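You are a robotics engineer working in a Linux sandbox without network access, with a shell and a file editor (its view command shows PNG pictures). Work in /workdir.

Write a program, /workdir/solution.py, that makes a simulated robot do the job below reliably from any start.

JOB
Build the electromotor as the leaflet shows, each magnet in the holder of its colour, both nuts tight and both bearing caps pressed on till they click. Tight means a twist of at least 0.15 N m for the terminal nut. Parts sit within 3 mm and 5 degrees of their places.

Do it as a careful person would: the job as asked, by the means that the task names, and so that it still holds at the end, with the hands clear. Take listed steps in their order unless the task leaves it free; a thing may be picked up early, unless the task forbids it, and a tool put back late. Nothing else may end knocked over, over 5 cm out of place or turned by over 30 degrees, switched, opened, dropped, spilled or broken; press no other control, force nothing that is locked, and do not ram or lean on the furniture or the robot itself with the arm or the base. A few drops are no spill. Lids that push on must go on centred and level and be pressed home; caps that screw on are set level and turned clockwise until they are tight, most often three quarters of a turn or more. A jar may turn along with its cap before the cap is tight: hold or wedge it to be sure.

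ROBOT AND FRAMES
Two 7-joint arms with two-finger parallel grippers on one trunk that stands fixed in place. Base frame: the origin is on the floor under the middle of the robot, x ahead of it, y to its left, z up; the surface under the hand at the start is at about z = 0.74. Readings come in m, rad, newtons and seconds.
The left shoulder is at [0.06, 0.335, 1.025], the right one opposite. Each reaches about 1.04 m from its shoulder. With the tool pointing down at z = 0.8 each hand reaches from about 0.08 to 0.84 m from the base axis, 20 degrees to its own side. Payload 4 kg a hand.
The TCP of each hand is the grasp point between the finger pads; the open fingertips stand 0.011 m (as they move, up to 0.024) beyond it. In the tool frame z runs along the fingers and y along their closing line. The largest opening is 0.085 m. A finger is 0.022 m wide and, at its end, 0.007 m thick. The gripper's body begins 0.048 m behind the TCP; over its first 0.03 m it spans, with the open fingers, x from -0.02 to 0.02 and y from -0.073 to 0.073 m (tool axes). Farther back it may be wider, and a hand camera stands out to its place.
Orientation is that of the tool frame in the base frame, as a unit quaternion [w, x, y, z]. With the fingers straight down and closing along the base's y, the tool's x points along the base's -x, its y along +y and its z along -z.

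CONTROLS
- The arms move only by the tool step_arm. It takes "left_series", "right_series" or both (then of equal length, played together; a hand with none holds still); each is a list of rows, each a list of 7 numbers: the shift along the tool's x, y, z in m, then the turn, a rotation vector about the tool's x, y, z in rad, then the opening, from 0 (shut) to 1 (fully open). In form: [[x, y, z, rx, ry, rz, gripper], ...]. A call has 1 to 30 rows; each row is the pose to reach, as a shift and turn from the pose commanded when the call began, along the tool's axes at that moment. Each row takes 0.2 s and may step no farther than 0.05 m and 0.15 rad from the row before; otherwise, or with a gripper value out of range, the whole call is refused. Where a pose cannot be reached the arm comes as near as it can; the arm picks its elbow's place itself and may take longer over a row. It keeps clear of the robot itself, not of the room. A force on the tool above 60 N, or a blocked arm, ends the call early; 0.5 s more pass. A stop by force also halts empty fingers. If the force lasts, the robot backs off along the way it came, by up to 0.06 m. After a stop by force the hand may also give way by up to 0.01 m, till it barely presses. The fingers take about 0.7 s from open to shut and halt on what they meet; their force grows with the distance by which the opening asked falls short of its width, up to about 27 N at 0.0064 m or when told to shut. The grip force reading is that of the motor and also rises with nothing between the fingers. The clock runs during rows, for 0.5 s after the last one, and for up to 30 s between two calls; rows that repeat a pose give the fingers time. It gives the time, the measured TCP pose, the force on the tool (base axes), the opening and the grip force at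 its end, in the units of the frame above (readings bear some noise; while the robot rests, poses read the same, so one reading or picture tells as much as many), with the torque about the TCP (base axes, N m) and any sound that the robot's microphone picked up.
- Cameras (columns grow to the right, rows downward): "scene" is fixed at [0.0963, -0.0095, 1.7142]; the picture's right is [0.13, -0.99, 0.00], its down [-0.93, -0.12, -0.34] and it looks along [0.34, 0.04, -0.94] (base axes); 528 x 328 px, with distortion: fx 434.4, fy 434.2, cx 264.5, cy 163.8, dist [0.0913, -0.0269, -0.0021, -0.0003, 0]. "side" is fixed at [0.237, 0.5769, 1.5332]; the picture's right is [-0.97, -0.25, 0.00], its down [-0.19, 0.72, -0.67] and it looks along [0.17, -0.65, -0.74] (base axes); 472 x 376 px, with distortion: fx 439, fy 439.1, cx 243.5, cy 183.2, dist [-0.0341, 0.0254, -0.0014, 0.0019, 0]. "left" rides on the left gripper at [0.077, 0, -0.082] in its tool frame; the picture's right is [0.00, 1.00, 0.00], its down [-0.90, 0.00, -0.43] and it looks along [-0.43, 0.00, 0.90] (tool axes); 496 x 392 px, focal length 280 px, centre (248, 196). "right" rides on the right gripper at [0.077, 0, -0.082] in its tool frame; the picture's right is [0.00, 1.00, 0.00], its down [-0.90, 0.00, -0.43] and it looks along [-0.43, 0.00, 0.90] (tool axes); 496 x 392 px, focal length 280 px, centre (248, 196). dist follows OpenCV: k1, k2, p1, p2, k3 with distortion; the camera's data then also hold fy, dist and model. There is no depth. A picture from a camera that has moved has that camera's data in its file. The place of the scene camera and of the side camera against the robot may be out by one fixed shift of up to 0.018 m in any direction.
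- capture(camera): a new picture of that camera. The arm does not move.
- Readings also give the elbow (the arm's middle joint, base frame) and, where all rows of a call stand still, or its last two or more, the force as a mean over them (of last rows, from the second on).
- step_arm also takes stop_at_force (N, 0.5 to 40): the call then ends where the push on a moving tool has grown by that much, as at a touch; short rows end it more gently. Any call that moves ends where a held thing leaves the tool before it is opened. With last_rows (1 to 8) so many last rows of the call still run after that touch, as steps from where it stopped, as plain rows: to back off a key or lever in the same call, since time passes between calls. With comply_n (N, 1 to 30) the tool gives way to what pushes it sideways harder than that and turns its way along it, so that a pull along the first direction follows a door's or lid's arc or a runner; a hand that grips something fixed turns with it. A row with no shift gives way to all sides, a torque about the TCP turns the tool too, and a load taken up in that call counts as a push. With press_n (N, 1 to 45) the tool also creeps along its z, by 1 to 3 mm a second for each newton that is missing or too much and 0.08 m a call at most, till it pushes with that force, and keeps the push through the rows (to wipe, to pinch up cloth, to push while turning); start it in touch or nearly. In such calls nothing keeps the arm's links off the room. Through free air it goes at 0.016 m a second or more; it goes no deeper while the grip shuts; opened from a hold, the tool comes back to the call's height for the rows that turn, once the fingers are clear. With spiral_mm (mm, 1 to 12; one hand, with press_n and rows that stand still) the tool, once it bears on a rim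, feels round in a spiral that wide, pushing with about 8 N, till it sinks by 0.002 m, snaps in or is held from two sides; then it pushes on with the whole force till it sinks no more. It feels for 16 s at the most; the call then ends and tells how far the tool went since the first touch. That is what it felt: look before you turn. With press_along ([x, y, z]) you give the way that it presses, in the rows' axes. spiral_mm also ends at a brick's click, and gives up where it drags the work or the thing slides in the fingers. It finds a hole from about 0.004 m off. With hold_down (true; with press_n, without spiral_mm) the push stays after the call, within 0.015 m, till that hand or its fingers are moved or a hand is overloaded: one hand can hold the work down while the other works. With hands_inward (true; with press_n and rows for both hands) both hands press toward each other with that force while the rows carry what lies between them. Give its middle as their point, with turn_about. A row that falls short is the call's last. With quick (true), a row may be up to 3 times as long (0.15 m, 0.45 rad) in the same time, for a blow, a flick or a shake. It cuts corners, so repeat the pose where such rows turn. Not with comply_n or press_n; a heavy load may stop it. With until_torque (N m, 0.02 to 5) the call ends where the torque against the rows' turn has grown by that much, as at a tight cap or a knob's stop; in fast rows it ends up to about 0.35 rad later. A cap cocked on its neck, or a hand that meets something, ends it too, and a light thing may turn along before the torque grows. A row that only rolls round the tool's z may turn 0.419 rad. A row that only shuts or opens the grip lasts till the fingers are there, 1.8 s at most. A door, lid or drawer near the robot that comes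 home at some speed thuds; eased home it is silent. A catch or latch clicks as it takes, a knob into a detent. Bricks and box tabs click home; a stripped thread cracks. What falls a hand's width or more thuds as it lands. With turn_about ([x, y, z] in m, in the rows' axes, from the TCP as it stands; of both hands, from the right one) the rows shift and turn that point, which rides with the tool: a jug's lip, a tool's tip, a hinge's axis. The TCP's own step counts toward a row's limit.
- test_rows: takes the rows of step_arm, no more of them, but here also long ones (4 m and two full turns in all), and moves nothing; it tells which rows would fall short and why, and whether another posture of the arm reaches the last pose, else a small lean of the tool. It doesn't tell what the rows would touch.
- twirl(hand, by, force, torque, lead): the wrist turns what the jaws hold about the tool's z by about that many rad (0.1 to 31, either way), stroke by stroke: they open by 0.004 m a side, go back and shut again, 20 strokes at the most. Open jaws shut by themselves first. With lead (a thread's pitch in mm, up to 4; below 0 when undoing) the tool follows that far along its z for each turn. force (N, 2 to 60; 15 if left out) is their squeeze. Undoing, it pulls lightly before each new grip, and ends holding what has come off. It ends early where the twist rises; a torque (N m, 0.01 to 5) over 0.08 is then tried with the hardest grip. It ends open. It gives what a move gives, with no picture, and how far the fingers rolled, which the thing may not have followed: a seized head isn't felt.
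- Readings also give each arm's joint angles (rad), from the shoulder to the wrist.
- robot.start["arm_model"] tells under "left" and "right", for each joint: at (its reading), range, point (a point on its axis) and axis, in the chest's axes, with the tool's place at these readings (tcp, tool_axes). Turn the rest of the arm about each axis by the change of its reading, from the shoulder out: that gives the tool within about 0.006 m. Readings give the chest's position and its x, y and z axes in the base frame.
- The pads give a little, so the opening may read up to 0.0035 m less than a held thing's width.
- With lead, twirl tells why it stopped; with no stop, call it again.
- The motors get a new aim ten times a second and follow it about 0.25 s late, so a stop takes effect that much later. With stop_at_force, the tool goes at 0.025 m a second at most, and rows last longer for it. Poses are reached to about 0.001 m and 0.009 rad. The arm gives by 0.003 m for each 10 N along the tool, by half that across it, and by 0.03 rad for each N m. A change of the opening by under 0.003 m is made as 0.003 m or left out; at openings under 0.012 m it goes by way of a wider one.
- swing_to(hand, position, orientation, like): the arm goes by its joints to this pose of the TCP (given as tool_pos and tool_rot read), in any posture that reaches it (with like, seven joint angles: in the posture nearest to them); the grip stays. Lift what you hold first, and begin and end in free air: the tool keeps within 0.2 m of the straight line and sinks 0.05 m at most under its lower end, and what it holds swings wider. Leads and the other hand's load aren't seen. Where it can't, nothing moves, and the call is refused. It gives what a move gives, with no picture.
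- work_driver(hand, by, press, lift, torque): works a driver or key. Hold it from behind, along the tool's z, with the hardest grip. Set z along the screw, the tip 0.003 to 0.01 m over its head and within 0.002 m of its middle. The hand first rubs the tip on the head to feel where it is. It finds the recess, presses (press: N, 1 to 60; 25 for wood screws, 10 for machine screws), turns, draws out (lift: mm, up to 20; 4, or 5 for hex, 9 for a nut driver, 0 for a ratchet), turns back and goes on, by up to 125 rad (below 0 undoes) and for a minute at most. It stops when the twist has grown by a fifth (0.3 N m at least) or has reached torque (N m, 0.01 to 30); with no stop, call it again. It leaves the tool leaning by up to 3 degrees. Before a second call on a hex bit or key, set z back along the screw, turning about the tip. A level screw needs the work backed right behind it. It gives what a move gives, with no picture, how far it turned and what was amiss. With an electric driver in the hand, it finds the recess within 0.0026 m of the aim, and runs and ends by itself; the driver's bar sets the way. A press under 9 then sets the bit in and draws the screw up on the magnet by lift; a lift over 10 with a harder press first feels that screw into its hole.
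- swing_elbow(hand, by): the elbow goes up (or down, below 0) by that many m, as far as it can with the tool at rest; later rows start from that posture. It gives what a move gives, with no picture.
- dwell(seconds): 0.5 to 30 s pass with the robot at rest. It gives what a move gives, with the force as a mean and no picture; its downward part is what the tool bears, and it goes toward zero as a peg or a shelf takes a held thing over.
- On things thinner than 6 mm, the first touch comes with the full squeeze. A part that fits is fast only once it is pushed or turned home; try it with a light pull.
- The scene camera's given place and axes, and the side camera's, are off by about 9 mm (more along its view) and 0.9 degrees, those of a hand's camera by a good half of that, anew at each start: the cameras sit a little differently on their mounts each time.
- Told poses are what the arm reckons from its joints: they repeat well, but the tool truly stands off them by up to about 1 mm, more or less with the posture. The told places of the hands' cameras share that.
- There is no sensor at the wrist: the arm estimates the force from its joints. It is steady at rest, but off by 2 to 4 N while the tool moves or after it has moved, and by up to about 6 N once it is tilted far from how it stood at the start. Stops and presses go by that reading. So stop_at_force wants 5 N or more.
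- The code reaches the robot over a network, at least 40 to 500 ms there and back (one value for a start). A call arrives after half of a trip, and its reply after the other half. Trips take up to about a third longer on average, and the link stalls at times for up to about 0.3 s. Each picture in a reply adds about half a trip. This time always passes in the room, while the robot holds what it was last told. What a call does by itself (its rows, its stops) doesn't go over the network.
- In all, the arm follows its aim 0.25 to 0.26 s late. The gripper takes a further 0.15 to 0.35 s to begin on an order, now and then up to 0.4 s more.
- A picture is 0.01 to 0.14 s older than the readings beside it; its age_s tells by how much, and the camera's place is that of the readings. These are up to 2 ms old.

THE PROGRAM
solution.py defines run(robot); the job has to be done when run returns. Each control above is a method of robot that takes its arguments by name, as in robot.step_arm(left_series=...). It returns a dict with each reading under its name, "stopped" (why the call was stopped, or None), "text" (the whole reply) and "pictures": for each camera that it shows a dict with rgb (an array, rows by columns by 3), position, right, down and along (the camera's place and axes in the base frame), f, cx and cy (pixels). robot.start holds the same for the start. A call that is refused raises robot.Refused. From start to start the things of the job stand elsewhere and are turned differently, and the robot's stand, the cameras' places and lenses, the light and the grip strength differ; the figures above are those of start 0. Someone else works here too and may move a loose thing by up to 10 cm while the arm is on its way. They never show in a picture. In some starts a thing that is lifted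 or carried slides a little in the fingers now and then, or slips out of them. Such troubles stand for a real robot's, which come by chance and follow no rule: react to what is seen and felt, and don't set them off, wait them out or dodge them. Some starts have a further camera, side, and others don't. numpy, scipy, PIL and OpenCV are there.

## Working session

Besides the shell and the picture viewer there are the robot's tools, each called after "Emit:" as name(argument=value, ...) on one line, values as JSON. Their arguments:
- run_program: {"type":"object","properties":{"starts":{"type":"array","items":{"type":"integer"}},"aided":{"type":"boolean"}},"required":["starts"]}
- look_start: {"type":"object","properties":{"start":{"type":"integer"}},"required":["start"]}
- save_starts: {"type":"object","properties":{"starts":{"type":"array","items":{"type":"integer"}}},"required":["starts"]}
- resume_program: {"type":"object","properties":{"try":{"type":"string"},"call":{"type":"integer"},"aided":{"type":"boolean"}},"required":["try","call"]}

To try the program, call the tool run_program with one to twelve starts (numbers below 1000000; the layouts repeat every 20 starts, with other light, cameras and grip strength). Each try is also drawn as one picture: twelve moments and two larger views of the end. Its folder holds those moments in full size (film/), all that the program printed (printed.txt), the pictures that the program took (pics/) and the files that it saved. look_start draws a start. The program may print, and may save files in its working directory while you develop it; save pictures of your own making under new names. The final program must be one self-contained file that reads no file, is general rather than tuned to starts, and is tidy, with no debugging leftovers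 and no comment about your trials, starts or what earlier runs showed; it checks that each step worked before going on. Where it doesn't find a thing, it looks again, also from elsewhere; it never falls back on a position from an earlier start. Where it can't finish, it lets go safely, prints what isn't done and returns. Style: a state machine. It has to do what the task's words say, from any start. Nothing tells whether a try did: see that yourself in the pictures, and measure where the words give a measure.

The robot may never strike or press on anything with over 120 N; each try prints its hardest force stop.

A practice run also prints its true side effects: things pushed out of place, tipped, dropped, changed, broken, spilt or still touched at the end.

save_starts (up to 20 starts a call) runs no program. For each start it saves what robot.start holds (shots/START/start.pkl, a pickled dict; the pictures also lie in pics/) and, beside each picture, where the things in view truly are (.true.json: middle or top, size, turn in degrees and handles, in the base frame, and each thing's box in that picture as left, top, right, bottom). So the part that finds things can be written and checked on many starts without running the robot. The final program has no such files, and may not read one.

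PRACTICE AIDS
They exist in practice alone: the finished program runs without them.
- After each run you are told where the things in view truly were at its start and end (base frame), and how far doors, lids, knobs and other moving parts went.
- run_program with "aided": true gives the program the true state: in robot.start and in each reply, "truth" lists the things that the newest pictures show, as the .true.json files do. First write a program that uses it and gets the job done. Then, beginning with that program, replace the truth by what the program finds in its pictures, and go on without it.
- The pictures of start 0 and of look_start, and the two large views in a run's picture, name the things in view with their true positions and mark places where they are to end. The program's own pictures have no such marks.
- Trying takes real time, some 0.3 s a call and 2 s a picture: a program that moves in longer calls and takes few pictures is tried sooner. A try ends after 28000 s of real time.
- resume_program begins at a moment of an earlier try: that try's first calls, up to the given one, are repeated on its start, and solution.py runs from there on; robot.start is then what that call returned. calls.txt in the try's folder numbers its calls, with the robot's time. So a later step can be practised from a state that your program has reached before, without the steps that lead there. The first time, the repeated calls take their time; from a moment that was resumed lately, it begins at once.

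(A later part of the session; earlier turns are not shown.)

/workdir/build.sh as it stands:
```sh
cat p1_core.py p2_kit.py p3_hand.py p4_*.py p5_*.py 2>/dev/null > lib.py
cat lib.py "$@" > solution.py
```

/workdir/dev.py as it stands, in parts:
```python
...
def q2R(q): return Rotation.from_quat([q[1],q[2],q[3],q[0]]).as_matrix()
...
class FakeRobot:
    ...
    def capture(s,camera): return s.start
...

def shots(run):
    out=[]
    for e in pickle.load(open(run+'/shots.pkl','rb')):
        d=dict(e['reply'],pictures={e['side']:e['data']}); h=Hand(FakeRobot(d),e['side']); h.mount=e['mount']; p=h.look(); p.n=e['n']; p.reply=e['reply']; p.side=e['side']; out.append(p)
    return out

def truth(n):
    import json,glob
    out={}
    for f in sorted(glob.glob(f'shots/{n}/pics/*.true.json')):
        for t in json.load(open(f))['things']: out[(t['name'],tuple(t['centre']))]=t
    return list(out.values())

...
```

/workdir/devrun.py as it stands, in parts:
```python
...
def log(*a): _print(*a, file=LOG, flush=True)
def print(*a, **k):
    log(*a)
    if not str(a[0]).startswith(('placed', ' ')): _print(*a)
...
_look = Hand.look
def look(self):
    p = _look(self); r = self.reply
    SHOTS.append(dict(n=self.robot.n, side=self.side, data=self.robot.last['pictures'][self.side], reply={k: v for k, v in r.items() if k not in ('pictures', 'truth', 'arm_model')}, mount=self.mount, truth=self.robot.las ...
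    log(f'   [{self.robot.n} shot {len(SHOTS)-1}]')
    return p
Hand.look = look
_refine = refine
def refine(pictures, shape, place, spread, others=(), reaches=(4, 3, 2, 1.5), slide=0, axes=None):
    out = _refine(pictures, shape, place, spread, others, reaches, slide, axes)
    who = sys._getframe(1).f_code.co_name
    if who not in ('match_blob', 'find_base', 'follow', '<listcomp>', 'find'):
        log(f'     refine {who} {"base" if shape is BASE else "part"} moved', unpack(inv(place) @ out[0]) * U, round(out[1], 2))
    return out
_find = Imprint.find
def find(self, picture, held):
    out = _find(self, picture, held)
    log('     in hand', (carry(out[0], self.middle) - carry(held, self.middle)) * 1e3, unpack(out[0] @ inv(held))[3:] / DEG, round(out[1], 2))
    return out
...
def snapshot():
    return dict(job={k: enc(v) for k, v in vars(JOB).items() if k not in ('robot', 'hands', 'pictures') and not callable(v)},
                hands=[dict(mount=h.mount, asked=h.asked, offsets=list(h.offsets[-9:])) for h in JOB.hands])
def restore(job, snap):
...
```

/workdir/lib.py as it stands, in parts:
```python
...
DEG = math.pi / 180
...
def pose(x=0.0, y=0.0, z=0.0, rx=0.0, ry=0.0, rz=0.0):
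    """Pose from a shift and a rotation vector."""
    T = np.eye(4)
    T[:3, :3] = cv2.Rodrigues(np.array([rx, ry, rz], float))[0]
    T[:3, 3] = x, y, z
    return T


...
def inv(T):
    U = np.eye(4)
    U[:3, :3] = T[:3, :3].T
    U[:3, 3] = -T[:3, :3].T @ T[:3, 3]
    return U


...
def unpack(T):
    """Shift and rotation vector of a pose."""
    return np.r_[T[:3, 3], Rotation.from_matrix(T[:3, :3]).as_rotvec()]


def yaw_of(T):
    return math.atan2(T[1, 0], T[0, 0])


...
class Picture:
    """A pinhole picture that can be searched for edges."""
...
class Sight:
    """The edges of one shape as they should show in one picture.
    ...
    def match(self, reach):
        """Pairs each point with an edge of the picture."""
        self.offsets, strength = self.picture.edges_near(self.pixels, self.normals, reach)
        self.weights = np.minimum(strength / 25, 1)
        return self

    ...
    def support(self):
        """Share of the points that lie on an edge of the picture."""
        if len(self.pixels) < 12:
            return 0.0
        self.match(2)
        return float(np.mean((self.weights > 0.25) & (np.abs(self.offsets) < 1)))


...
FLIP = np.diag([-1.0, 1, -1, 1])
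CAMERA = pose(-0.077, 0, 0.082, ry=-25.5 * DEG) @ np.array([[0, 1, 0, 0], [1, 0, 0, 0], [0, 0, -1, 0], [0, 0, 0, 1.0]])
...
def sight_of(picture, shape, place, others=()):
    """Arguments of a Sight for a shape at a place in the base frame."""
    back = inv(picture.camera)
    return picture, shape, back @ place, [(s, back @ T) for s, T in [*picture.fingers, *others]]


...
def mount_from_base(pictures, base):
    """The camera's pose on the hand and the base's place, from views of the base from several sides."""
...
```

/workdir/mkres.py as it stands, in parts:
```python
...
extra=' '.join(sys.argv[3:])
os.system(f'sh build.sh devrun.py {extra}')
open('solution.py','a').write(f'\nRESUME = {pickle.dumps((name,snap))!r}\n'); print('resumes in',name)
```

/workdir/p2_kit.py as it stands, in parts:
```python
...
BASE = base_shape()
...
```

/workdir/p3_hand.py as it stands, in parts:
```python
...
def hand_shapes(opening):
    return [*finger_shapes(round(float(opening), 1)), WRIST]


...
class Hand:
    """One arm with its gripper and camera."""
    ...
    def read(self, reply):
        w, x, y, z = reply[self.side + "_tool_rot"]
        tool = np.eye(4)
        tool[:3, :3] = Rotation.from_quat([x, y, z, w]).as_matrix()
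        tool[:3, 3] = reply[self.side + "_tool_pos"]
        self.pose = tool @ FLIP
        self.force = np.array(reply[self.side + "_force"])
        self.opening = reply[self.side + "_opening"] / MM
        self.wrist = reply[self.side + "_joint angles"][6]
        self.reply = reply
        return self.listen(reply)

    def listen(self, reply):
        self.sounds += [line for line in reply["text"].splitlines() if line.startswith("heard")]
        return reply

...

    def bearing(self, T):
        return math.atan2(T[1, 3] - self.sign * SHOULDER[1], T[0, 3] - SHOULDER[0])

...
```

```bash
cd /workdir; tail -32 runs/020_start14/log.txt | cut -c1-260; echo ------; grep -n "" runs/020_start19/log.txt | sed -n '/choose.*bearing cap/,$p' | head -130 | cut -c1-260
```

```text
     press 5 {} [ 1.54 -0.91  8.53  0.09  0.05  0.12] F [-0.4 -0.1  5.4] open 22.7
   [163 step_arm t=384.1] the right tool went since the first touch: [-0.0002, 0.0001, -0.0009]
     press 9 {'spiral_mm': 2} [ 1.43 -0.9   7.53  0.46  0.03 -0.46] F [3.5 4.4 6.1] open 22.7
screw call 163 t=384.1 terminal nut right [ 45.3 -40.1  67.   -0.2  -0.8 149.9] open 22.7 wrist -30
trouble: the right hand met something on its way
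recover call 165 t=387.1 terminal nut right [ 42.2 -40.7  62.7   0.2   0.6 150.3] open 30.8 wrist -30
   [166 shot 41]
choose call 167 t=388.6 terminal nut right [ 42.1 -40.5  62.4   0.2   0.6 150.3] open 30.8 wrist -30
search call 167 t=388.6 terminal nut right [ 42.1 -40.5  62.4   0.2   0.6 150.3] open 30.8 wrist -30
   [170 shot 42]
     seen mature r0 [93, -209, 23] 0 s0.75
   [173 shot 43]
     seen ng cap r0 [-12, 169, 7] -180 s0.92; ng cap r0 [-13, 234, 7] -179 s0.91; magnet r0 [68, 165, 20] 1 s0.71; magnet r0 [67, 240, 20] 3 s0.59
   [176 shot 44]
     seen mature r0 [93, -210, 23] 0 s0.73
   [180 shot 45]
     seen ng cap r0 [-13, 234, 7] 1 s0.92; ng cap r0 [-13, 169, 7] 0 s0.85; magnet r0 [68, 165, 20] 1 s0.79; magnet r0 [67, 240, 20] 1 s0.56
   [184 shot 46]
     seen mature r0 [94, -209, 23] -0 s0.74
   [188 shot 47]
     seen magnet r0 [67, 165, 20] 180 s0.79; ng cap r0 [-12, 170, 7] 2 s0.82; ng cap r0 [-13, 234, 7] 179 s0.91; magnet r0 [67, 241, 20] 2 s0.77
   [192 shot 48]
     seen 
   [196 shot 49]
     seen ng cap r0 [-12, 169, 7] 1 s0.82; ng cap r0 [-13, 234, 7] 1 s0.88
finish call 196 t=436.4 terminal nut left [-100.1  249.8  259.5   -0.2   -0.2  180. ] open 85.2 wrist -8
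not done: terminal nut
not done: armature
not done: bearing cap
not done: bearing cap
not done: red magnet
not done: blue magnet
------
171:choose call 214 t=562.4 bearing cap right [ -0.    9.8 109.1   0.3  -0.5 -90. ] open 44.8 wrist 62
172:approach call 216 t=568.4 bearing cap left [  18.   270.7  219.8   -0.2   -0.3 -179.2] open 85.1 wrist -13
173:   [218 shot 47]
174:     seen magnet r0 [66, 164, 20] 1 s0.67; ng cap r0 [-15, 168, 7] 180 s0.90; ng cap r0 [-16, 234, 7] -0 s0.90; magnet r0 [64, 235, 20] 172 s0.34
175:grasp call 218 t=572.0 bearing cap left [-17.  166.2 112.1   0.1  -0.4  90.7] open 45.1 wrist 47
176:   [221 shot 48]
177:     refine grasp part moved [-0.36 -0.91 -2.67  0.    0.    0.21] 0.85
178:trouble: the left hand met something on its way
179:recover call 222 t=580.3 bearing cap left [-10.6 173.2  24.2  -0.   -0.1  90.9] open 45.1 wrist 43
180:   [223 shot 49]
181:choose call 223 t=580.3 bearing cap left [-14.  169.5  24.2  -0.1  -0.2  90.7] open 45.1 wrist 43
182:approach call 223 t=580.3 bearing cap left [-14.  169.5  24.2  -0.1  -0.2  90.7] open 45.1 wrist 43
183:   [226 shot 50]
184:     seen magnet r0 [66, 165, 20] 4 s0.63; ng cap r0 [-15, 168, 7] 1 s0.90; ng cap r0 [-16, 235, 7] 0 s0.90; magnet r0 [65, 232, 20] 135 s0.35
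185:grasp call 226 t=583.7 bearing cap left [-17.7 166.8 110.3  -0.1  -0.2  90.7] open 45.1 wrist 47
186:   [229 shot 51]
187:     refine grasp part moved [-0.35 -1.2   3.78  0.    0.    0.07] 0.51
188:trouble: the bearing cap is not between the fingers
189:recover call 229 t=590.2 bearing cap left [-15.1 168.5  26.7  -0.1  -0.2  91.2] open 45.1 wrist 42
190:   [230 shot 52]
191:choose call 230 t=590.2 bearing cap left [-15.  168.5  26.7  -0.1  -0.2  91.2] open 45.1 wrist 42
192:approach call 230 t=590.2 bearing cap left [-15.  168.5  26.7  -0.1  -0.2  91.2] open 45.1 wrist 42
193:   [232 shot 53]
194:     seen magnet r0 [68, 167, 20] 0 s0.65; ng cap r0 [-12, 172, 7] 0 s0.92; ng cap r0 [-13, 238, 7] 179 s0.90; magnet r0 [66, 238, 20] 174 s0.35
195:grasp call 232 t=593.1 bearing cap left [-15.5 168.2 110.8  -0.2  -0.2  91.2] open 45.1 wrist 47
196:   [235 shot 54]
197:     refine grasp part moved [ 0.17  1.03 -2.88  0.    0.   -0.33] 0.84
198:   [238 shot 55]
199:     refine grasp part moved [ 0.41 -0.09  0.    0.    0.    0.15] 0.62
200:align call 238 t=603.4 bearing cap left [-11.3 172.9  24.4  -0.1  -0.2  90.7] open 28.8 wrist 43
201:   [242 shot 56]
202:     in hand [ 0.06  0.01 -0.06] [-0.03 -0.08 -0.03] 0.95
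203:     refine find_base_again base moved [ 0.25  1.57  0.16 -0.   -0.    0.35] 0.89
204:insert call 242 t=609.9 bearing cap left [ -1.  -59.6 102.3  -0.2  -0.   89.1] open 28.8 wrist 32
205:     press 10 {} [ 0.5  -0.03 -2.35  0.13  0.06  0.01] F [-0.4  3.1  9.4] open 28.799999999999997
206:click call 244 t=616.2 bearing cap left [  0.6 -57.7  84.9   0.1  -0.1  89.9] open 28.8 wrist 30
207:   [245 step_arm t=618.7] heard: snap
208:     press 22 {} [ 0.78 -0.2  -3.25 -0.04 -0.1   0.01] F [-1.8  5.2 22. ] open 28.799999999999997
209:     press 4 {} [ 0.76  0.71 -3.45  0.21  0.14  0.17] F [1.1 1.8 3.3] open 28.799999999999997
210:release call 246 t=620.6 bearing cap left [  0.9 -57.   83.8   0.3  -0.1  90.1] open 28.8 wrist 30
211:   [249 shot 57]
212:     refine find_base_again base moved [ 0.2   0.34  0.19 -0.   -0.    0.08] 0.89
213:     refine release part moved [-0.01 -0.04 -2.19 -0.38  0.12  0.28] 0.97
214:placed bearing cap [-0.01 -0.04 -2.19 -0.38  0.12  0.28] 0.9693877551020408
215:choose call 249 t=624.1 bearing cap left [  0.1 -57.3 126.3   0.2  -0.   89.8] open 36.1 wrist 32
216:approach call 249 t=624.1 bearing cap left [  0.1 -57.3 126.3   0.2  -0.   89.8] open 36.1 wrist 32
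217:   [251 shot 58]
218:     seen magnet r0 [69, 165, 20] -1 s0.70; magnet r0 [69, 240, 20] 1 s0.78; ng cap r0 [-11, 235, 7] -0 s0.96
219:grasp call 251 t=627.8 bearing cap left [-12.9 235.6 112.2   0.    0.   89.7] open 45.1 wrist 57
220:   [254 shot 59]
221:     refine grasp part moved [ 0.2   0.85 -2.8   0.    0.    0.24] 0.79
222:   [257 shot 60]
223:     refine grasp part moved [-0.38  0.16  0.    0.    0.    0.43] 0.66
224:align call 257 t=637.6 bearing cap left [-11.5 235.3  24.2  -0.   -0.3  90.2] open 28.8 wrist 50
225:   [261 shot 61]
226:     in hand [-0.07  0.03  0.02] [ 0.44  0.28 -0.17] 0.95
227:     refine find_base_again base moved [ 0.06 -0.21 -0.58  0.    0.   -0.05] 0.85
228:insert call 261 t=644.0 bearing cap left [ -0.2  55.3 102.2  -0.    0.1  88.9] open 28.8 wrist 39
229:   [262 step_arm t=647.9] stopped in row 8 (left hand): the force on the tool changed by as much as was asked; the commanded pose now lies on the row's line, as far along as the tool got
230:     press 10 {} [ 0.6  -0.12 -1.49 -0.01  0.2   0.22] F [-0.4  0.9 10.8] open 28.799999999999997
231:click call 263 t=650.4 bearing cap left [ 0.8 54.6 85.5  0.3  0.1 89.5] open 28.8 wrist 37
232:   [264 step_arm t=652.9] heard: snap
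233:     press 22 {} [ 0.54 -0.08 -2.49  0.07  0.12  0.22] F [-4.4  4.2 22.4] open 28.799999999999997
234:     press 4 {} [ 0.56  0.5  -2.29  0.23  0.28  0.22] F [-0.1  0.4  3.8] open 28.799999999999997
235:release call 265 t=654.9 bearing cap left [ 0.8 55.1 84.7  0.5 -0.1 89.5] open 28.8 wrist 37
236:   [268 shot 62]
237:     refine find_base_again base moved [-0.06  0.27 -0.17  0.    0.   -0.04] 0.87
238:     refine release part moved [-0.   -0.01 -1.73 -0.09  0.08 -0.54] 0.92
239:placed bearing cap [-0.   -0.01 -1.73 -0.09  0.08 -0.54] 0.9183673469387755
240:choose call 268 t=658.4 red magnet left [  0.3  54.4 128.    0.5   0.1  89.4] open 36.1 wrist 39
241:approach call 268 t=658.4 red magnet left [  0.3  54.4 128.    0.5   0.1  89.4] open 36.1 wrist 39
242:   [270 shot 63]
243:     seen magnet r0 [69, 166, 20] 3 s0.67; magnet r0 [69, 241, 20] -0 s0.72
244:grasp call 270 t=662.8 red magnet left [  64.9  244.   113.     0.1    0.  -178.5] open 45.9 wrist -16
245:   [273 shot 64]
246:     refine grasp part moved [ 2.49  0.23  1.6   0.    0.   -0.66] 0.72
247:trouble: the left hand met something on its way
248:recover call 274 t=669.9 red magnet left [ 61.9 238.   48.8  -0.5  -0.6 179.9] open 45.9 wrist -16
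249:   [275 shot 65]
250:choose call 275 t=669.9 red magnet left [ 65.3 241.4  49.1  -0.5  -0.4 179.8] open 45.9 wrist -16
251:approach call 275 t=669.9 red magnet left [ 65.3 241.4  49.1  -0.5  -0.4 179.8] open 45.9 wrist -16
252:   [279 shot 66]
253:     seen magnet r0 [69, 166, 20] 2 s0.81; magnet r0 [69, 242, 20] -1 s0.72
254:grasp call 279 t=674.6 red magnet left [ 66.  244.2 112.6  -0.6  -0.4 179.8] open 45.9 wrist -15
255:   [282 shot 67]
256:     refine grasp part moved [ 2.25 -0.15  5.07  0.    0.    0.48] 0.62
257:   [285 shot 68]
258:     refine grasp part moved [-0.59 -0.35  0.    0.    0.   -1.23] 0.68
259:align call 285 t=683.7 red magnet left [ 65.3 240.2  52.7  -0.5  -0.1 179.3] open 30.5 wrist -15
260:   [289 shot 69]
261:     in hand [-0.29  0.02 -0.02] [-0.03  0.9   0.06] 0.87
262:     refine find_base_again base moved [-1.59  0.37  0.53 -0.   -0.    0.01] 0.57
263:insert call 289 t=691.4 red magnet left [ -30.1    8.9  100.     0.4    0.1 -179.5] open 30.5 wrist -45
264:   [290 step_arm t=694.7] stopped in row 6 (left hand): the force on the tool changed by as much as was asked; the commanded pose now lies on the row's line, as far along as the tool got
265:     press 10 {} [ 1.64 -0.86 15.09  0.13 -0.32  0.23] F [ 1.1 -1.   9.7] open 30.0
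266:   [292 step_arm t=703.7] the left tool went since the first touch: [0.0021, 0.0009, -0.0118] | stopped in row 8 (left hand): it sank and bears again, or is held from two sides; the commanded pose is now the measured one
267:     press 14 {'spiral_mm': 2} [ 4.46 -2.05  3.31 -2.26 -1.38 -0.93] F [ 1.4 -1.3 -1. ] open 30.0
268:trouble: the red magnet does not go into its seat
269:recover call 292 t=703.7 red magnet left [-28.    9.   80.8  -2.3   3.5 179.9] open 30.0 wrist -43
270:   [293 shot 70]
271:align call 294 t=705.4 red magnet left [-27.9   8.8  97.4  -2.3   3.5 179.9] open 30.0 wrist -43
272:   [298 shot 71]
273:     in hand [-0.3  -0.52  0.68] [-2.29 -0.22 -0.35] 0.84
274:slid [-0.4   0.55  0.65 -2.29 -0.22 -0.35] 0.8449197860962567
275:     refine find_base_again base moved [ 0.19  0.09 -0.6  -0.   -0.    0.03] 0.63
276:   [300 shot 72]
277:     in hand [ 0.04 -0.1   0.02] [-0.44 -0.15 -0.1 ] 0.83
278:     refine find_base_again base moved [ 0.13 -0.02  0.22  0.    0.   -0.03] 0.59
279:insert call 300 t=713.0 red magnet left [ -31.5   10.2   99.1    1.    -3.3 -178.8] open 30.0 wrist -44
280:   [301 step_arm t=716.2] stopped in row 5 (left hand): the force on the tool changed by as much as was asked; the commanded pose now lies on the row's line, as far along as the tool got
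281:     press 10 {} [-0.06 -0.56 16.08  0.01  0.14  0.22] F [-0.1  0.5  9.3] open 30.0
282:   [303 step_arm t=725.8] the left tool went since the first touch: [0.0023, 0.0014, -0.0118] | stopped in row 8 (left hand): it sank and bears again, or is held from two sides; the commanded pose is now the measured one
283:     press 14 {'spiral_mm': 2} [ 4.46 -1.49  4.45 -2.47 -2.66 -0.89] F [ 3.8 -1.6  0.5] open 30.0
284:trouble: the red magnet does not go into its seat
285:recover call 303 t=725.8 red magnet left [ -29.4   10.2   81.1    4.7   -7.5 -179.5] open 30.0 wrist -43
286:   [304 shot 73]
287:align call 305 t=727.5 red magnet left [ -29.3   10.3   96.1    4.7   -7.5 -179.4] open 30.0 wrist -42
288:   [309 shot 74]
289:     in hand [ 0.16 -0.15  0.34] [-0.66 -0.83 -0.12] 0.81
290:     refine find_base_again base moved [-0.45 -0.14 -0.07 -0.   -0.    0.19] 0.59
291:insert call 309 t=732.8 red magnet left [ -31.7   10.    99.4    0.1   -3.7 -179.1] open 30.0 wrist -43
292:   [310 step_arm t=735.9] stopped in row 5 (left hand): the force on the tool changed by as much as was asked; the commanded pose now lies on the row's line, as far along as the tool got
293:     press 10 {} [ 0.84 -0.66 15.74  0.12  0.26 -0.09] F [ 0.2  0.8 10.5] open 30.0
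294:   [312 step_arm t=744.8] the left tool went since the first touch: [0.0024, 0.0015, -0.0114] | stopped in row 8 (left hand): it sank and bears again, or is held from two sides; the commanded pose is now the measured one
295:     press 14 {'spiral_mm': 2} [ 5.09 -1.21  4.62 -2.02 -1.97 -1.09] F [ 2.4 -1.9  0. ] open 30.0
296:trouble: the red magnet does not go into its seat
297:recover call 312 t=744.8 red magnet left [ -28.2   10.2   81.4    3.6   -6.8 -179.8] open 30.0 wrist -42
298:   [313 shot 75]
299:align call 314 t=746.6 red magnet left [ -28.5   10.4   96.8    3.4   -6.8 -179.8] open 30.0 wrist -42
300:   [318 shot 76]
```

```bash
cd /workdir && cat > t13.py <<'E'
from dev import *
for run in sys.argv[1:]:
    E=pickle.load(open(f'runs/{run}/shots.pkl','rb')); print(run)
    for side in ('left','right'):
        out=[]
        for i,e in enumerate(E):
            if e['side']!=side: continue
            p=Picture(e['data']); H=p.told@inv(CAMERA); r=e['reply']
            T=np.eye(4);T[:3,:3]=q2R(r[side+'_tool_rot']);T[:3,3]=r[side+'_tool_pos'];T=T@FLIP
            out.append(f"{i}:{((T[:3,3]-H[:3,3])*1e3).round(1).tolist()} y{yaw_of(H)/DEG:.0f}")
        print(side,' '.join(out[:70]))
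        print('   mount',unpack(inv(CAMERA)@[e for e in E if e['side']==side][-1]['mount'])*U)
E
python3 t13.py 020_start19 020_start14 020_start12
```

```text
020_start19
left 0:[1.3, -0.8, 2.3] y-0 7:[-4.6, -1.4, 2.3] y179 8:[-4.7, -1.1, 2.3] y180 9:[-1.9, 2.2, 2.9] y90 10:[-1.6, 2.0, 3.0] y90 11:[-4.9, -1.3, 2.5] y180 12:[-5.1, -1.1, 2.5] y179 13:[-5.2, -0.7, 2.3] y180 14:[-5.0, -0.8, 2.5] y180 15:[-5.3, -1.5, 2.4] y-180 16:[-5.1, -1.4, 2.6] y-180 17:[-5.2, -1.2, 2.2] y180 18:[-4.9, -1.2, 2.5] y-180 19:[-5.1, -1.1, 2.5] y-180 20:[-5.0, -0.7, 3.0] y180 21:[-4.9, -1.3, 2.6] y180 47:[-2.1, 2.2, 2.3] y90 48:[-2.0, 2.1, 2.3] y89 49:[-1.5, 2.5, 2.5] y90 50:[-1.5, 2.3, 2.4] y90 51:[-2.0, 2.2, 2.1] y90 52:[-2.1, 2.2, 2.0] y90 53:[-1.9, 2.1, 2.5] y90 54:[-1.6, 2.2, 2.5] y90 55:[-1.8, 2.4, 2.6] y90 56:[-1.7, 2.3, 2.4] y89 57:[-1.7, 2.2, 2.6] y89 58:[-1.9, 2.3, 2.5] y89 59:[-2.1, 2.3, 2.1] y90 60:[-1.9, 2.4, 2.4] y90 61:[-1.8, 2.3, 2.5] y89 62:[-1.9, 2.1, 2.8] y89 63:[-4.9, -0.9, 2.2] y-179 64:[-5.1, -0.9, 2.5] y180 65:[-5.3, -1.2, 2.2] y179 66:[-4.8, -1.2, 2.8] y179 67:[-4.9, -0.9, 2.2] y179 68:[-5.0, -0.9, 2.4] y179 69:[-4.7, -1.0, 2.2] y-180 70:[-5.2, -1.0, 2.3] y179 71:[-4.9, -1.2, 2.7] y-180 72:[-4.9, -1.1, 2.4] y-179 73:[-4.8, -1.1, 2.0] y180 74:[-4.8, -1.1, 2.3] y-179 75:[-4.9, -1.0, 2.3] y180 76:[-5.1, -1.2, 2.1] y-179 77:[-4.9, -1.0, 2.3] y-180 78:[-4.8, -1.1, 2.4] y-179 79:[-5.0, -1.1, 2.0] y-180 80:[-5.1, -1.3, 2.2] y-179 81:[-5.2, -1.1, 2.2] y-180
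   mount [-0.62  4.56 -0.2  -0.45  0.05  0.26]
right 1:[0.4, 0.7, -0.0] y-0 2:[0.4, 0.7, 0.0] y-180 3:[0.1, 0.4, -0.6] y180 4:[0.4, 0.6, -0.3] y-90 5:[0.1, 0.9, 0.0] y-90 6:[0.4, 0.2, -0.1] y180 22:[-0.1, 0.6, -0.2] y179 23:[0.1, 0.5, -0.4] y179 24:[0.4, 0.4, -0.1] y179 25:[0.2, 0.2, -0.3] y-179 26:[0.2, 0.4, 0.1] y-180 27:[0.4, 0.1, -0.1] y-180 28:[0.5, 0.4, -0.1] y180 29:[0.4, 0.6, -0.3] y180 30:[-0.2, 0.9, -0.4] y-0 31:[0.1, 0.5, 0.1] y0 32:[0.5, 0.4, -0.2] y-165 33:[0.3, 0.7, 0.1] y-166 34:[0.4, 0.6, 0.2] y-166 35:[0.7, 0.6, -0.4] y-151 36:[0.6, 0.4, -0.0] y-173 37:[0.6, 0.1, -0.1] y-165 38:[0.3, 0.6, -0.1] y-166 39:[0.3, 0.5, 0.0] y-166 40:[0.3, 0.5, -0.2] y149 41:[0.3, -0.0, 0.4] y-169 42:[0.3, 0.4, -0.0] y-90 43:[0.4, 0.8, -0.3] y-91 44:[0.6, 0.6, -0.1] y-90 45:[0.3, 0.6, -0.3] y-91 46:[0.3, 0.7, 0.1] y-91
   mount [ 3.92 -2.05  6.7  -0.16  0.19 -0.05]
020_start14
left 0:[-0.3, -1.4, 0.7] y0 7:[-0.6, -1.9, 0.8] y180 8:[0.4, -1.6, 0.6] y-180 9:[-0.3, -1.5, 0.6] y90 10:[-0.3, -1.8, 0.6] y90 11:[-0.3, -1.5, 0.6] y-180 12:[-0.3, -1.5, 0.6] y180 13:[-0.0, -1.4, 0.7] y-179 14:[-0.0, -1.3, 0.7] y-179 15:[-0.4, -1.5, 0.8] y-180 16:[-0.3, -1.4, 1.2] y-180 17:[-0.4, -1.4, 0.9] y-179 18:[-0.2, -1.6, 0.8] y-180 19:[-0.3, -1.7, 1.0] y-180 20:[-0.4, -1.5, 0.9] y-180 21:[0.0, -1.3, 1.1] y-180 43:[-0.1, -1.5, 1.1] y180 45:[-0.1, -1.6, 0.9] y179 47:[-0.3, -1.5, 0.6] y89 49:[-0.6, -1.5, 0.9] y179
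   mount [ 1.66  1.83 12.72  0.21  0.11  0.06]
right 1:[-1.9, 0.5, 3.9] y0 2:[1.6, 0.6, 3.5] y180 3:[1.7, 0.1, 3.7] y-180 4:[-0.2, 2.1, 4.1] y-90 5:[-0.5, 2.2, 3.8] y-90 6:[1.5, 0.4, 4.0] y-180 22:[1.9, 0.5, 3.7] y179 23:[1.5, 0.3, 3.6] y-180 24:[1.6, 0.4, 3.5] y-180 25:[1.9, 0.2, 4.0] y180 26:[1.5, 0.3, 3.9] y-180 27:[2.0, 0.3, 4.1] y-180 28:[1.5, 0.3, 4.0] y-180 29:[1.6, 0.3, 4.0] y-180 30:[-2.1, 0.2, 3.9] y-0 31:[-2.2, 0.5, 4.0] y-0 32:[1.4, 0.9, 3.9] y-166 33:[1.5, 0.8, 4.2] y-165 34:[1.6, 0.7, 4.3] y-165 35:[1.4, 1.2, 3.8] y-149 36:[1.7, 0.6, 3.6] y-176 37:[1.3, 0.6, 4.0] y-164 38:[1.7, 0.9, 3.8] y-166 39:[1.6, 1.0, 4.0] y-166 40:[1.6, -0.7, 3.9] y150 41:[1.8, -0.6, 3.9] y150 42:[1.6, 0.6, 3.9] y180 44:[1.7, 0.8, 4.0] y179 46:[-0.2, 2.1, 3.7] y-91 48:[1.8, 0.2, 3.8] y179
   mount [ -3.8   -0.48 -12.52   0.15   0.6    0.21]
020_start12
left 0:[1.2, 1.0, 0.8] y0 7:[1.5, 0.4, 0.6] y-180 8:[1.7, 0.4, 0.7] y-180 9:[1.3, 0.8, 0.8] y90 10:[1.5, 0.5, 0.7] y90 11:[1.7, 0.4, 0.8] y180 12:[1.2, 0.6, 0.5] y179 13:[1.2, 0.3, 0.4] y180 14:[1.4, 0.3, 0.5] y180 15:[1.5, 0.6, 0.3] y-179 16:[1.4, 0.3, 1.1] y-179 17:[1.5, 0.4, 0.8] y-180 18:[1.6, 0.6, 0.6] y180 19:[1.6, 0.7, 0.6] y180 20:[1.5, 0.3, 0.8] y-178 21:[1.4, 0.4, 0.8] y-179 47:[1.3, 0.0, 1.0] y91 48:[1.4, 0.5, 0.7] y89 49:[1.5, 0.5, 0.7] y89 50:[1.2, 0.3, 0.6] y91 51:[1.5, 0.4, 1.1] y90 52:[1.1, 0.5, 0.4] y90 53:[1.2, 0.3, 0.7] y90 54:[1.1, 0.6, 0.9] y90 55:[1.2, 0.4, 0.6] y90 56:[1.3, 0.7, 1.1] y90 57:[1.0, 0.4, 0.6] y-178 58:[1.7, 0.1, 0.5] y-180 59:[1.4, 0.2, 1.0] y-180 60:[1.1, 0.5, 0.7] y-179 61:[1.6, 0.6, 0.9] y-179 62:[1.6, 0.3, 0.8] y-177 63:[1.6, 0.4, 0.7] y179 64:[1.6, 0.4, 0.7] y179 65:[1.5, 0.4, 0.4] y180 66:[1.7, 0.1, 0.8] y180
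   mount [ 6.3   0.38  7.52 -0.26 -0.21  0.62]
right 1:[-0.4, -0.3, 0.5] y-0 2:[-0.2, -0.1, -0.0] y-179 3:[0.1, -0.1, -0.0] y-180 4:[-0.1, -0.5, 0.2] y-90 5:[-0.4, -0.4, 0.5] y-90 6:[-0.1, -0.2, 0.0] y-179 22:[-0.2, -0.1, -0.1] y180 23:[-0.1, -0.1, 0.0] y-180 24:[-0.1, -0.2, 0.1] y180 25:[-0.2, -0.7, -0.2] y179 26:[-0.3, -0.3, -0.2] y179 27:[-0.2, -0.4, -0.0] y-180 28:[-0.4, -0.4, -0.2] y180 29:[-0.3, -0.3, -0.1] y180 30:[-0.1, -0.4, 0.3] y-0 31:[0.3, -0.7, 0.1] y-0 32:[-0.3, -0.5, 0.0] y-150 33:[0.0, -0.2, -0.3] y-150 34:[0.1, -0.2, -0.2] y-150 35:[-0.0, -0.4, -0.2] y-150 36:[-0.3, -0.5, 0.4] y-164 37:[0.1, -0.4, -0.1] y-150 38:[-0.0, -0.2, -0.3] y-150 39:[0.0, -0.2, -0.2] y-150 40:[-0.1, -0.4, 0.1] y151 41:[-0.4, -0.4, 0.1] y-163 42:[-0.1, -0.7, 0.1] y-90 43:[-0.2, -0.4, 0.1] y-90 44:[-0.2, -0.3, 0.2] y-90 45:[0.3, -0.5, 0.1] y-90 46:[-0.2, -0.2, -0.1] y-90
   mount [-1.9  -2.47 -7.14  0.48  0.22 -0.12]
```

```bash
cd /workdir && cat > t13.py <<'E'
from dev import *
import glob
for run in sorted(glob.glob('runs/020*')+glob.glob('runs/019*')):
    E=pickle.load(open(f'{run}/shots.pkl','rb'))
    for side in ('left','right'):
        A=[];y=[];yr=[];fs=set()
        for i,e in enumerate(E):
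            if e['side']!=side: continue
            p=Picture(e['data']); H=p.told@inv(CAMERA); r=e['reply']; fs.add((p.f,*p.centre,*p.size))
            T=np.eye(4);T[:3,:3]=q2R(r[side+'_tool_rot']);T[:3,3]=r[side+'_tool_pos'];T=T@FLIP
            A.append(np.c_[np.eye(3)[:,:2],T[:3,:3]]); y.append((T[:3,3]-H[:3,3])*1e3); yr.append(Rotation.from_matrix(T[:3,:3]@H[:3,:3].T).as_rotvec()/DEG)
        A=np.vstack(A);y=np.concatenate(y);yr=np.concatenate(yr)
        x=np.linalg.lstsq(A,y,rcond=None)[0]; xr=np.linalg.lstsq(A,yr,rcond=None)[0]
        print(run[-7:],side[0],'pos',x,(A@x-y).reshape(-1,3).std(0),'rot',xr,(A@xr-yr).reshape(-1,3).std(0),[round(float(v),1) for v in list(fs)[0]])
E
python3 t13.py
```

```text
start10 l pos [ 1.42  0.51 -0.1  -0.04  0.82] [0.15 0.17 0.17] rot [-0.02  0.07 -0.01 -0.01 -0.04] [0.04 0.05 0.05] [279.8, 247.5, 195.5, 496.0, 392.0]
start10 r pos [-0.37 -0.38 -0.03 -0.1   0.08] [0.14 0.16 0.16] rot [-0.03  0.07  0.   -0.01 -0.04] [0.05 0.04 0.05] [279.8, 247.5, 195.5, 496.0, 392.0]
start11 l pos [ 0.54 -1.01 -0.1  -0.08  0.79] [0.2  0.18 0.19] rot [ 0.02  0.07 -0.03 -0.01 -0.05] [0.05 0.05 0.05] [279.8, 247.5, 195.5, 496.0, 392.0]
start11 r pos [-0.53  0.19 -0.18 -0.03  0.09] [0.18 0.16 0.22] rot [ 0.05  0.07  0.    0.01 -0.04] [0.06 0.04 0.05] [279.8, 247.5, 195.5, 496.0, 392.0]
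_start8 l pos [-0.34  1.6  -0.08 -0.04  0.85] [0.17 0.15 0.13] rot [ 0.05 -0.   -0.02 -0.01 -0.  ] [0.05 0.05 0.05] [279.8, 247.5, 195.5, 496.0, 392.0]
_start8 r pos [ 0.35 -0.27 -0.03 -0.03 -0.03] [0.18 0.17 0.19] rot [ 0.05  0.   -0.01 -0.01 -0.02] [0.04 0.03 0.05] [279.8, 247.5, 195.5, 496.0, 392.0]
_start9 l pos [-0.29  1.26 -0.03 -0.05  0.82] [0.16 0.17 0.17] rot [-0.04  0.04 -0.01  0.    0.01] [0.04 0.04 0.04] [279.8, 247.5, 195.5, 496.0, 392.0]
_start9 r pos [ 0.24 -0.35 -0.06  0.01  0.03] [0.13 0.15 0.14] rot [-0.02  0.03 -0.01 -0.02  0.  ] [0.04 0.05 0.03] [279.8, 247.5, 195.5, 496.0, 392.0]
start12 l pos [ 1.41  0.55 -0.07  0.15  0.71] [0.17 0.17 0.21] rot [-0.04 -0.07 -0.02 -0.02  0.01] [0.04 0.04 0.05] [279.8, 247.5, 195.5, 496.0, 392.0]
start12 r pos [-0.08 -0.36  0.05 -0.05  0.01] [0.18 0.15 0.22] rot [-0.02 -0.07  0.   -0.01  0.01] [0.05 0.05 0.05] [279.8, 247.5, 195.5, 496.0, 392.0]
start13 l pos [ 1.22  0.49 -0.1  -0.02  0.71] [0.24 0.19 0.29] rot [-0.05  0.03 -0.02 -0.01  0.02] [0.04 0.05 0.04] [279.8, 247.5, 195.5, 496.0, 392.0]
start13 r pos [-0.3  -0.46 -0.1   0.03  0.07] [0.17 0.19 0.22] rot [-0.02  0.01  0.01 -0.02  0.02] [0.05 0.04 0.05] [279.8, 247.5, 195.5, 496.0, 392.0]
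start14 l pos [-0.3  -1.48 -0.08  0.03  0.79] [0.22 0.15 0.2 ] rot [-0.07  0.05 -0.03 -0.02  0.02] [0.05 0.05 0.04] [279.8, 247.5, 195.5, 496.0, 392.0]
start14 r pos [-0.2   0.33 -1.86 -0.03  3.88] [0.17 0.17 0.18] rot [-0.07  0.06 -0.   -0.    0.01] [0.05 0.05 0.05] [279.8, 247.5, 195.5, 496.0, 392.0]
start15 l pos [ 1.45  0.55 -0.22  0.11  1.05] [0.14 0.14 0.18] rot [ 0.07  0.07  0.03 -0.02  0.05] [0.04 0.05 0.05] [279.8, 247.5, 195.5, 496.0, 392.0]
start15 r pos [-0.45 -0.24 -0.07  0.09 -0.01] [0.19 0.15 0.18] rot [ 0.09  0.07  0.01 -0.02  0.04] [0.04 0.05 0.05] [279.8, 247.5, 195.5, 496.0, 392.0]
start16 l pos [ 0.51  1.25 -0.05 -0.09  0.71] [0.13 0.13 0.21] rot [-0.09 -0.03  0.02 -0.03 -0.02] [0.05 0.04 0.05] [279.8, 247.5, 195.5, 496.0, 392.0]
start16 r pos [ 0.02 -0.66 -0.05 -0.05  0.09] [0.12 0.14 0.24] rot [-0.1  -0.01 -0.01  0.   -0.  ] [0.04 0.05 0.05] [279.8, 247.5, 195.5, 496.0, 392.0]
start17 l pos [-1.48  1.06 -0.04  0.07  0.88] [0.16 0.17 0.18] rot [ 0.05  0.03 -0.01 -0.01  0.05] [0.05 0.04 0.05] [279.8, 247.5, 195.5, 496.0, 392.0]
start17 r pos [ 0.54  0.11 -0.09  0.05  0.01] [0.2  0.13 0.16] rot [ 0.07  0.01  0.01 -0.01  0.05] [0.03 0.05 0.04] [279.8, 247.5, 195.5, 496.0, 392.0]
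start18 l pos [ 0.91  1.21 -0.05 -0.03  0.82] [0.17 0.17 0.13] rot [ 0.08 -0.04  0.03 -0.02 -0.03] [0.04 0.05 0.04] [279.8, 247.5, 195.5, 496.0, 392.0]
start18 r pos [-0.01 -0.31 -0.03 -0.03  0.04] [0.21 0.14 0.16] rot [ 0.06 -0.03  0.   -0.01 -0.02] [0.04 0.05 0.04] [279.8, 247.5, 195.5, 496.0, 392.0]
start19 l pos [-1.74 -0.98  3.22  0.13  2.42] [0.18 0.17 0.22] rot [ 0.04  0.01  0.01 -0.01  0.13] [0.06 0.06 0.05] [279.8, 247.5, 195.5, 496.0, 392.0]
start19 r pos [ 0.21  0.57 -0.1   0.16 -0.11] [0.18 0.18 0.2 ] rot [ 0.04  0.02  0.01 -0.03  0.13] [0.05 0.05 0.05] [279.8, 247.5, 195.5, 496.0, 392.0]
```

```bash
cd /workdir && python3 - <<'E'
s=open('p3_hand.py').read()
old=s[s.index("    def look(self):"):s.index("    def bearing(self, T):")]
new='''    def look(self):
        """A new picture, with the camera's and the hand's poses at that moment.

        The camera's told pose is steadier than the hand's reading, but stands off it: by one
        shift that is fixed in the room and by another that rides on the hand.
        """
        picture = Picture(self.listen(self.robot.capture(camera=self.side))["pictures"][self.side])
        steady = picture.told @ inv(CAMERA)
        self.offsets.append(np.c_[np.eye(3), steady[:3, :3], self.reading[:3, 3] - steady[:3, 3]])
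        rows = np.concatenate([np.eye(6, 7) / 20, *self.offsets])
        shifts = np.linalg.lstsq(rows[:, :6], rows[:, 6], rcond=None)[0]
        self.pose = picture.hand = pose(*shifts[:3]) @ steady @ pose(*shifts[3:])
        picture.camera = picture.hand @ self.mount
        picture.fingers = [(finger, picture.hand) for finger in hand_shapes(self.opening)[:2]]
        return picture

'''
s=s.replace(old,new).replace("self.pose = tool @ FLIP","self.pose = self.reading = tool @ FLIP")
open('p3_hand.py','w').write(s)
s=open('devrun.py').read()
s=s.replace("offsets=list(h.offsets[-9:])","offsets=list(h.offsets)")
open('devrun.py','w').write(s)
s=open('dev.py').read()
old=s[s.index("def shots(run):"):s.index("def truth(n)")]
new='''def shots(run):
    out=[]; H={}
    for e in pickle.load(open(run+'/shots.pkl','rb')):
        d=dict(e['reply'],pictures={e['side']:e['data']}); h=Hand(FakeRobot(d),e['side']); h.offsets=H.setdefault(e['side'],[]); h.mount=e['mount']; p=h.look(); p.n=e['n']; p.reply=e['reply']; p.side=e['side']; out.append(p)
    return out

'''
s=s.replace(old,new); open('dev.py','w').write(s)
E
sh build.sh
cat > t14.py <<'E'
from dev import *
import glob
for run in sorted(glob.glob('runs/020*')):
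    S=shots(run); E=pickle.load(open(f'{run}/shots.pkl','rb'))
    tb=[t for t in E[2]['truth'] if 'motor base' in t['name']][0]
    for idx,first in ((range(2,6),1),(range(7,11),0)):
        P=[S[i] for i in idx]; B=E[idx[0]]['job']['job']['base'][1]
        m,b=mount_from_base(P,B)
        for p in P: p.camera=p.hand@m
        S[first].camera=S[first].hand@m
        print(run[-7:],P[0].side[0],'mount',unpack(inv(CAMERA)@m)*U,'base-true',(b[:3,3]-[*tb['centre'][:2],.765])*1e3,(unpack(b)*U)[3:],[round(Sight(*sight_of(p,BASE,b)).support(),2) for p in P],[round(Sight(P[0],f,inv(m)).support(),2) for f,_ in P[0].fingers])
E
python3 t14.py
```

```text
start12 r mount [-1.86 -2.44 -7.1   0.48  0.23 -0.07] base-true [-0.16  0.33 -0.13] [-0.01  0.09  0.16] [0.9, 0.95, 0.93, 0.91] [0.86, 0.64]
start12 l mount [ 6.41  0.31  7.67 -0.28 -0.3   0.56] base-true [-1.52  0.02 -1.59] [ 0.03  0.27 -0.13] [0.91, 0.95, 0.92, 0.91] [0.84, 0.56]
start13 r mount [-1.45 -1.09  1.75  0.34  0.14  0.29] base-true [-0.16  0.74 -0.12] [ 0.08  0.02 -0.09] [0.93, 0.96, 0.91, 0.94] [0.94, 0.93]
start13 l mount [-0.56 -5.   -1.28 -0.06  0.19 -0.12] base-true [-0.4  -0.07 -0.33] [ 0.03 -0.04 -0.32] [0.91, 0.96, 0.9, 0.89] [0.96, 0.86]
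start14 r mount [ -3.37  -1.72 -12.06  -0.46   0.43   0.3 ] base-true [ 0.03  1.18 -0.21] [ 0.08 -0.1  -0.02] [0.92, 0.95, 0.92, 0.88] [0.95, 0.97]
start14 l mount [ 1.59  1.94 12.82  0.25  0.1  -0.04] base-true [ 0.08  1.03 -0.66] [ 0.13 -0.14  0.3 ] [0.93, 0.93, 0.88, 0.87] [0.85, 0.83]
start15 r mount [-0.49 -5.76 -2.4  -0.72  0.19  0.45] base-true [ 0.1  -0.12 -0.45] [-0.03 -0.05 -0.39] [0.88, 0.92, 0.88, 0.89] [0.73, 0.77]
start15 l mount [ -2.27  -2.12 -11.62  -0.39  -0.4    0.08] base-true [ 0.07  0.27 -0.54] [-0.01 -0.08 -0.05] [0.9, 0.95, 0.91, 0.89] [0.82, 0.88]
start16 r mount [-2.67  2.59  0.65  0.72  0.48 -0.75] base-true [0.29 0.24 0.06] [ 0.06 -0.09  0.18] [0.89, 0.94, 0.89, 0.88] [0.8, 0.93]
start16 l mount [-2.04 -1.43 -1.76 -0.01 -0.29 -0.25] base-true [-0.01 -0.22  0.07] [ 0.06 -0.09  0.01] [0.92, 0.95, 0.89, 0.91] [0.86, 0.92]
start17 r mount [ 0.02 -1.97 -2.71 -0.46  0.29 -0.22] base-true [-0.14 -0.24 -0.72] [-0.18  0.03 -0.28] [0.89, 0.94, 0.89, 0.91] [0.75, 0.61]
start17 l mount [ 5.73 -2.35  7.86  0.2  -0.53  0.09] base-true [ 0.26 -0.12 -0.61] [-0.15 -0.01 -0.17] [0.93, 0.95, 0.93, 0.93] [0.85, 0.64]
start18 r mount [-2.08 -0.73  2.57 -0.    0.21 -0.44] base-true [-0.22  0.63 -0.36] [-0.02 -0.1   0.26] [0.85, 0.93, 0.88, 0.87] [0.68, 0.8]
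start18 l mount [ 5.69 -1.84  4.79  0.02  0.09  0.87] base-true [ 0.19 -0.34 -0.26] [-0.09 -0.11 -0.2 ] [0.86, 0.94, 0.84, 0.84] [0.62, 0.83]
start19 r mount [ 3.62 -2.12  6.67 -0.17  0.27 -0.22] base-true [-0.33  0.05 -0.59] [ 0.01 -0.   -0.12] [0.84, 0.91, 0.88, 0.86] [0.72, 0.8]
start19 l mount [ 0.02  6.17 -0.84  0.49 -0.26  0.27] base-true [ 0.28  0.1  -0.46] [ 0.06 -0.1  -0.15] [0.93, 0.96, 0.87, 0.93] [0.96, 0.95]
```

```bash
cd /workdir && cat > an.py <<'E'
# per-run summary of disturbances and margins
import sys,glob,re,numpy as np
NOM={'bearing post':[(-80,170),(-80,235)],'bearing cap':[(-10,170),(-10,235)],'blue magnet':[(70,165)],'red magnet':[(70,240)],'brush holder':[(-32,-150),(-32,-205)],'terminal nut':[(-90,-265),(-25,-265)],'armature':[(90,-198)]}
num=lambda s:np.array([float(x) for x in re.findall(r'-?\d+\.?\d*(?:e-?\d+)?',s)])
for run in sorted(sum([glob.glob('runs/'+a+'*') for a in sys.argv[1:]],[])):
    notes=[];last='';kind='';slid=[];placed=[];spir=0;tr=[]
    for l in open(run+'/log.txt'):
        m=re.match(r'(\w+) call (\d+) t=\S+ (.*?) ?(left|right) (\[.*\])',l)
        if m:
            kind=m[3]
            if m[1]=='align' and last=='grasp':
                d=min(np.linalg.norm(num(m[5])[:2]-q) for q in NOM[kind])
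                if d>10: notes.append(f'{kind} taken {d:.0f} mm off @{m[2]}')
            last=m[1]; call=m[2]
        if l.startswith('slid'): notes.append(f'{kind} {l.strip()[:50]} @{call}')
        if l.startswith('trouble'): notes.append(f'{l.strip()[9:]} @{call}')
        if 'spiral_mm' in l and 'press' in l: notes.append(f'spiral {kind} @{call}')
        if l.startswith('placed'): placed.append(num(l))
        if 'thud' in l or 'crack' in l: notes.append(l.strip()[:60])
    P=np.array(placed).reshape(-1,7)
    print(run[5:],len(P),'placed; max z %.1f tilt %.1f minsup %.2f'%(abs(P[:,2]).max(initial=0),abs(P[:,3:5]).max(initial=0),P[:,6].min(initial=1)),'|','; '.join(notes)[:600])
E
python3 an.py 017 018 019 020
```

```text
017_start4 4 placed; max z 0.8 tilt 1.5 minsup 0.83 | the nut does not get tight @137; spiral terminal nut @168; the terminal nut does not go into its seat @168; spiral terminal nut @176; the terminal nut does not go into its seat @176; spiral terminal nut @184; the terminal nut does not go into its seat @184; spiral terminal nut @192; the terminal nut does not go into its seat @192; spiral terminal nut @200; the terminal nut does not go into its seat @200; spiral terminal nut @208; the terminal nut does not go into its seat @208
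017_start5 4 placed; max z 1.7 tilt 1.2 minsup 0.83 | the terminal nut doesn't stay in its place @98; the terminal nut doesn't stay in its place @106; the nut does not get tight @149; spiral terminal nut @182; the terminal nut does not go into its seat @182; spiral terminal nut @189; the terminal nut does not go into its seat @189; spiral terminal nut @196; the terminal nut does not go into its seat @196; spiral terminal nut @204; the terminal nut does not go into its seat @204
017_start6 2 placed; max z 2.9 tilt 1.7 minsup 0.25 | the bearing post does not sit in its place @41; the left arm was stopped: stopped in row 2 (left hand): the force on the tool passed its limit at 74 N (the readings are from after the stop); the commanded pose is now the measured one @52; spiral bearing post @84; the bearing post does not sit in its place @87
017_start7 1 placed; max z 2.2 tilt 0.7 minsup 0.85 | the bearing post does not sit in its place @41; the left arm was stopped: stopped in row 2 (left hand): the arm was blocked (hand on something outside); the commanded pose is now the measured one @52; the left arm can't reach its goal @61; the left arm can't reach its goal @79; the left arm can't reach its goal @88; the left arm can't reach its goal @97; the left arm can't reach its goal @106; [118 step_arm t=148.2] heard: thud | stops so far: 1
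018_start4 0 placed; max z 0.0 tilt 0.0 minsup 1.00 | 
019_start10 11 placed; max z 1.1 tilt 1.5 minsup 0.66 | spiral brush holder @94; blue magnet slid [ 1.32  0.1  -1.18 -0.25 -1.66 -0.18] 0.95 @277; spiral blue magnet @281
019_start11 11 placed; max z 1.2 tilt 2.0 minsup 0.58 | brush holder slid [ 1.09 -0.51 -2.    0.09 -2.1  -0.4 ] 0.75949 @89; brush holder slid [-1.38 -0.03 -0.01 -0.26 -2.05 -0.38] 0.75572 @89; brush holder slid [-0.88  0.02  0.34 -0.22 -0.76 -0.16] 0.75 @89; blue magnet slid [ 1.47  0.23 -0.57 -0.18  4.29 -0.25] 1.0 @282
019_start8 11 placed; max z 0.8 tilt 1.4 minsup 0.62 | red magnet slid [ 2.26  0.81 -2.33 -0.4   0.3  -0.23] 0.94285 @261; red magnet slid [-2.33  0.03  1.82  0.04 -4.05 -0.09] 0.94366 @261; blue magnet slid [-0.83 -0.61  0.31  1.22 -2.23  0.51] 0.90909 @282
019_start9 11 placed; max z 1.7 tilt 1.5 minsup 0.67 | brush holder slid [ 0.27 -0.1   0.39  0.27  0.83  0.01] 0.90434 @88; red magnet slid [ 0.34  0.03 -0.7  -0.31  2.61  0.11] 0.75510 @258; red magnet slid [ 4.47  0.49 -5.92 -0.26  4.56 -0.16] 0.96470 @258; blue magnet slid [ 2.54 -0.46 -1.6   0.88  4.84  0.25] 0.91549 @278
020_start12 11 placed; max z 1.5 tilt 3.4 minsup 0.68 | 
020_start13 11 placed; max z 1.0 tilt 2.0 minsup 0.74 | 
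020_start14 5 placed; max z 0.8 tilt 2.1 minsup 0.85 | spiral terminal nut @160; the right hand met something on its way @163
020_start15 11 placed; max z 1.1 tilt 2.3 minsup 0.68 | 
020_start16 11 placed; max z 2.3 tilt 1.7 minsup 0.67 | 
020_start17 11 placed; max z 1.7 tilt 2.2 minsup 0.73 | 
020_start18 11 placed; max z 1.8 tilt 1.6 minsup 0.61 | spiral bearing post @40
020_start19 9 placed; max z 2.2 tilt 2.1 minsup 0.60 | the left hand met something on its way @218; the bearing cap is not between the fingers @226; the left hand met something on its way @270; spiral red magnet @289; the red magnet does not go into its seat @289; red magnet slid [-0.4   0.55  0.65 -2.29 -0.22 -0.35] 0.84491 @294; spiral red magnet @300; the red magnet does not go into its seat @300; spiral red magnet @309; the red magnet does not go into its seat @309; red magnet slid [-0.23  0.17  0.39 -0.78 -0.91 -0.25] 0.82764 @314; spiral red magnet @318; the red magnet does not go into its seat @318; spiral red magnet @327; the red magnet do
```

```bash
cd /workdir && sh build.sh devrun.py
```

```text
(no output)
```

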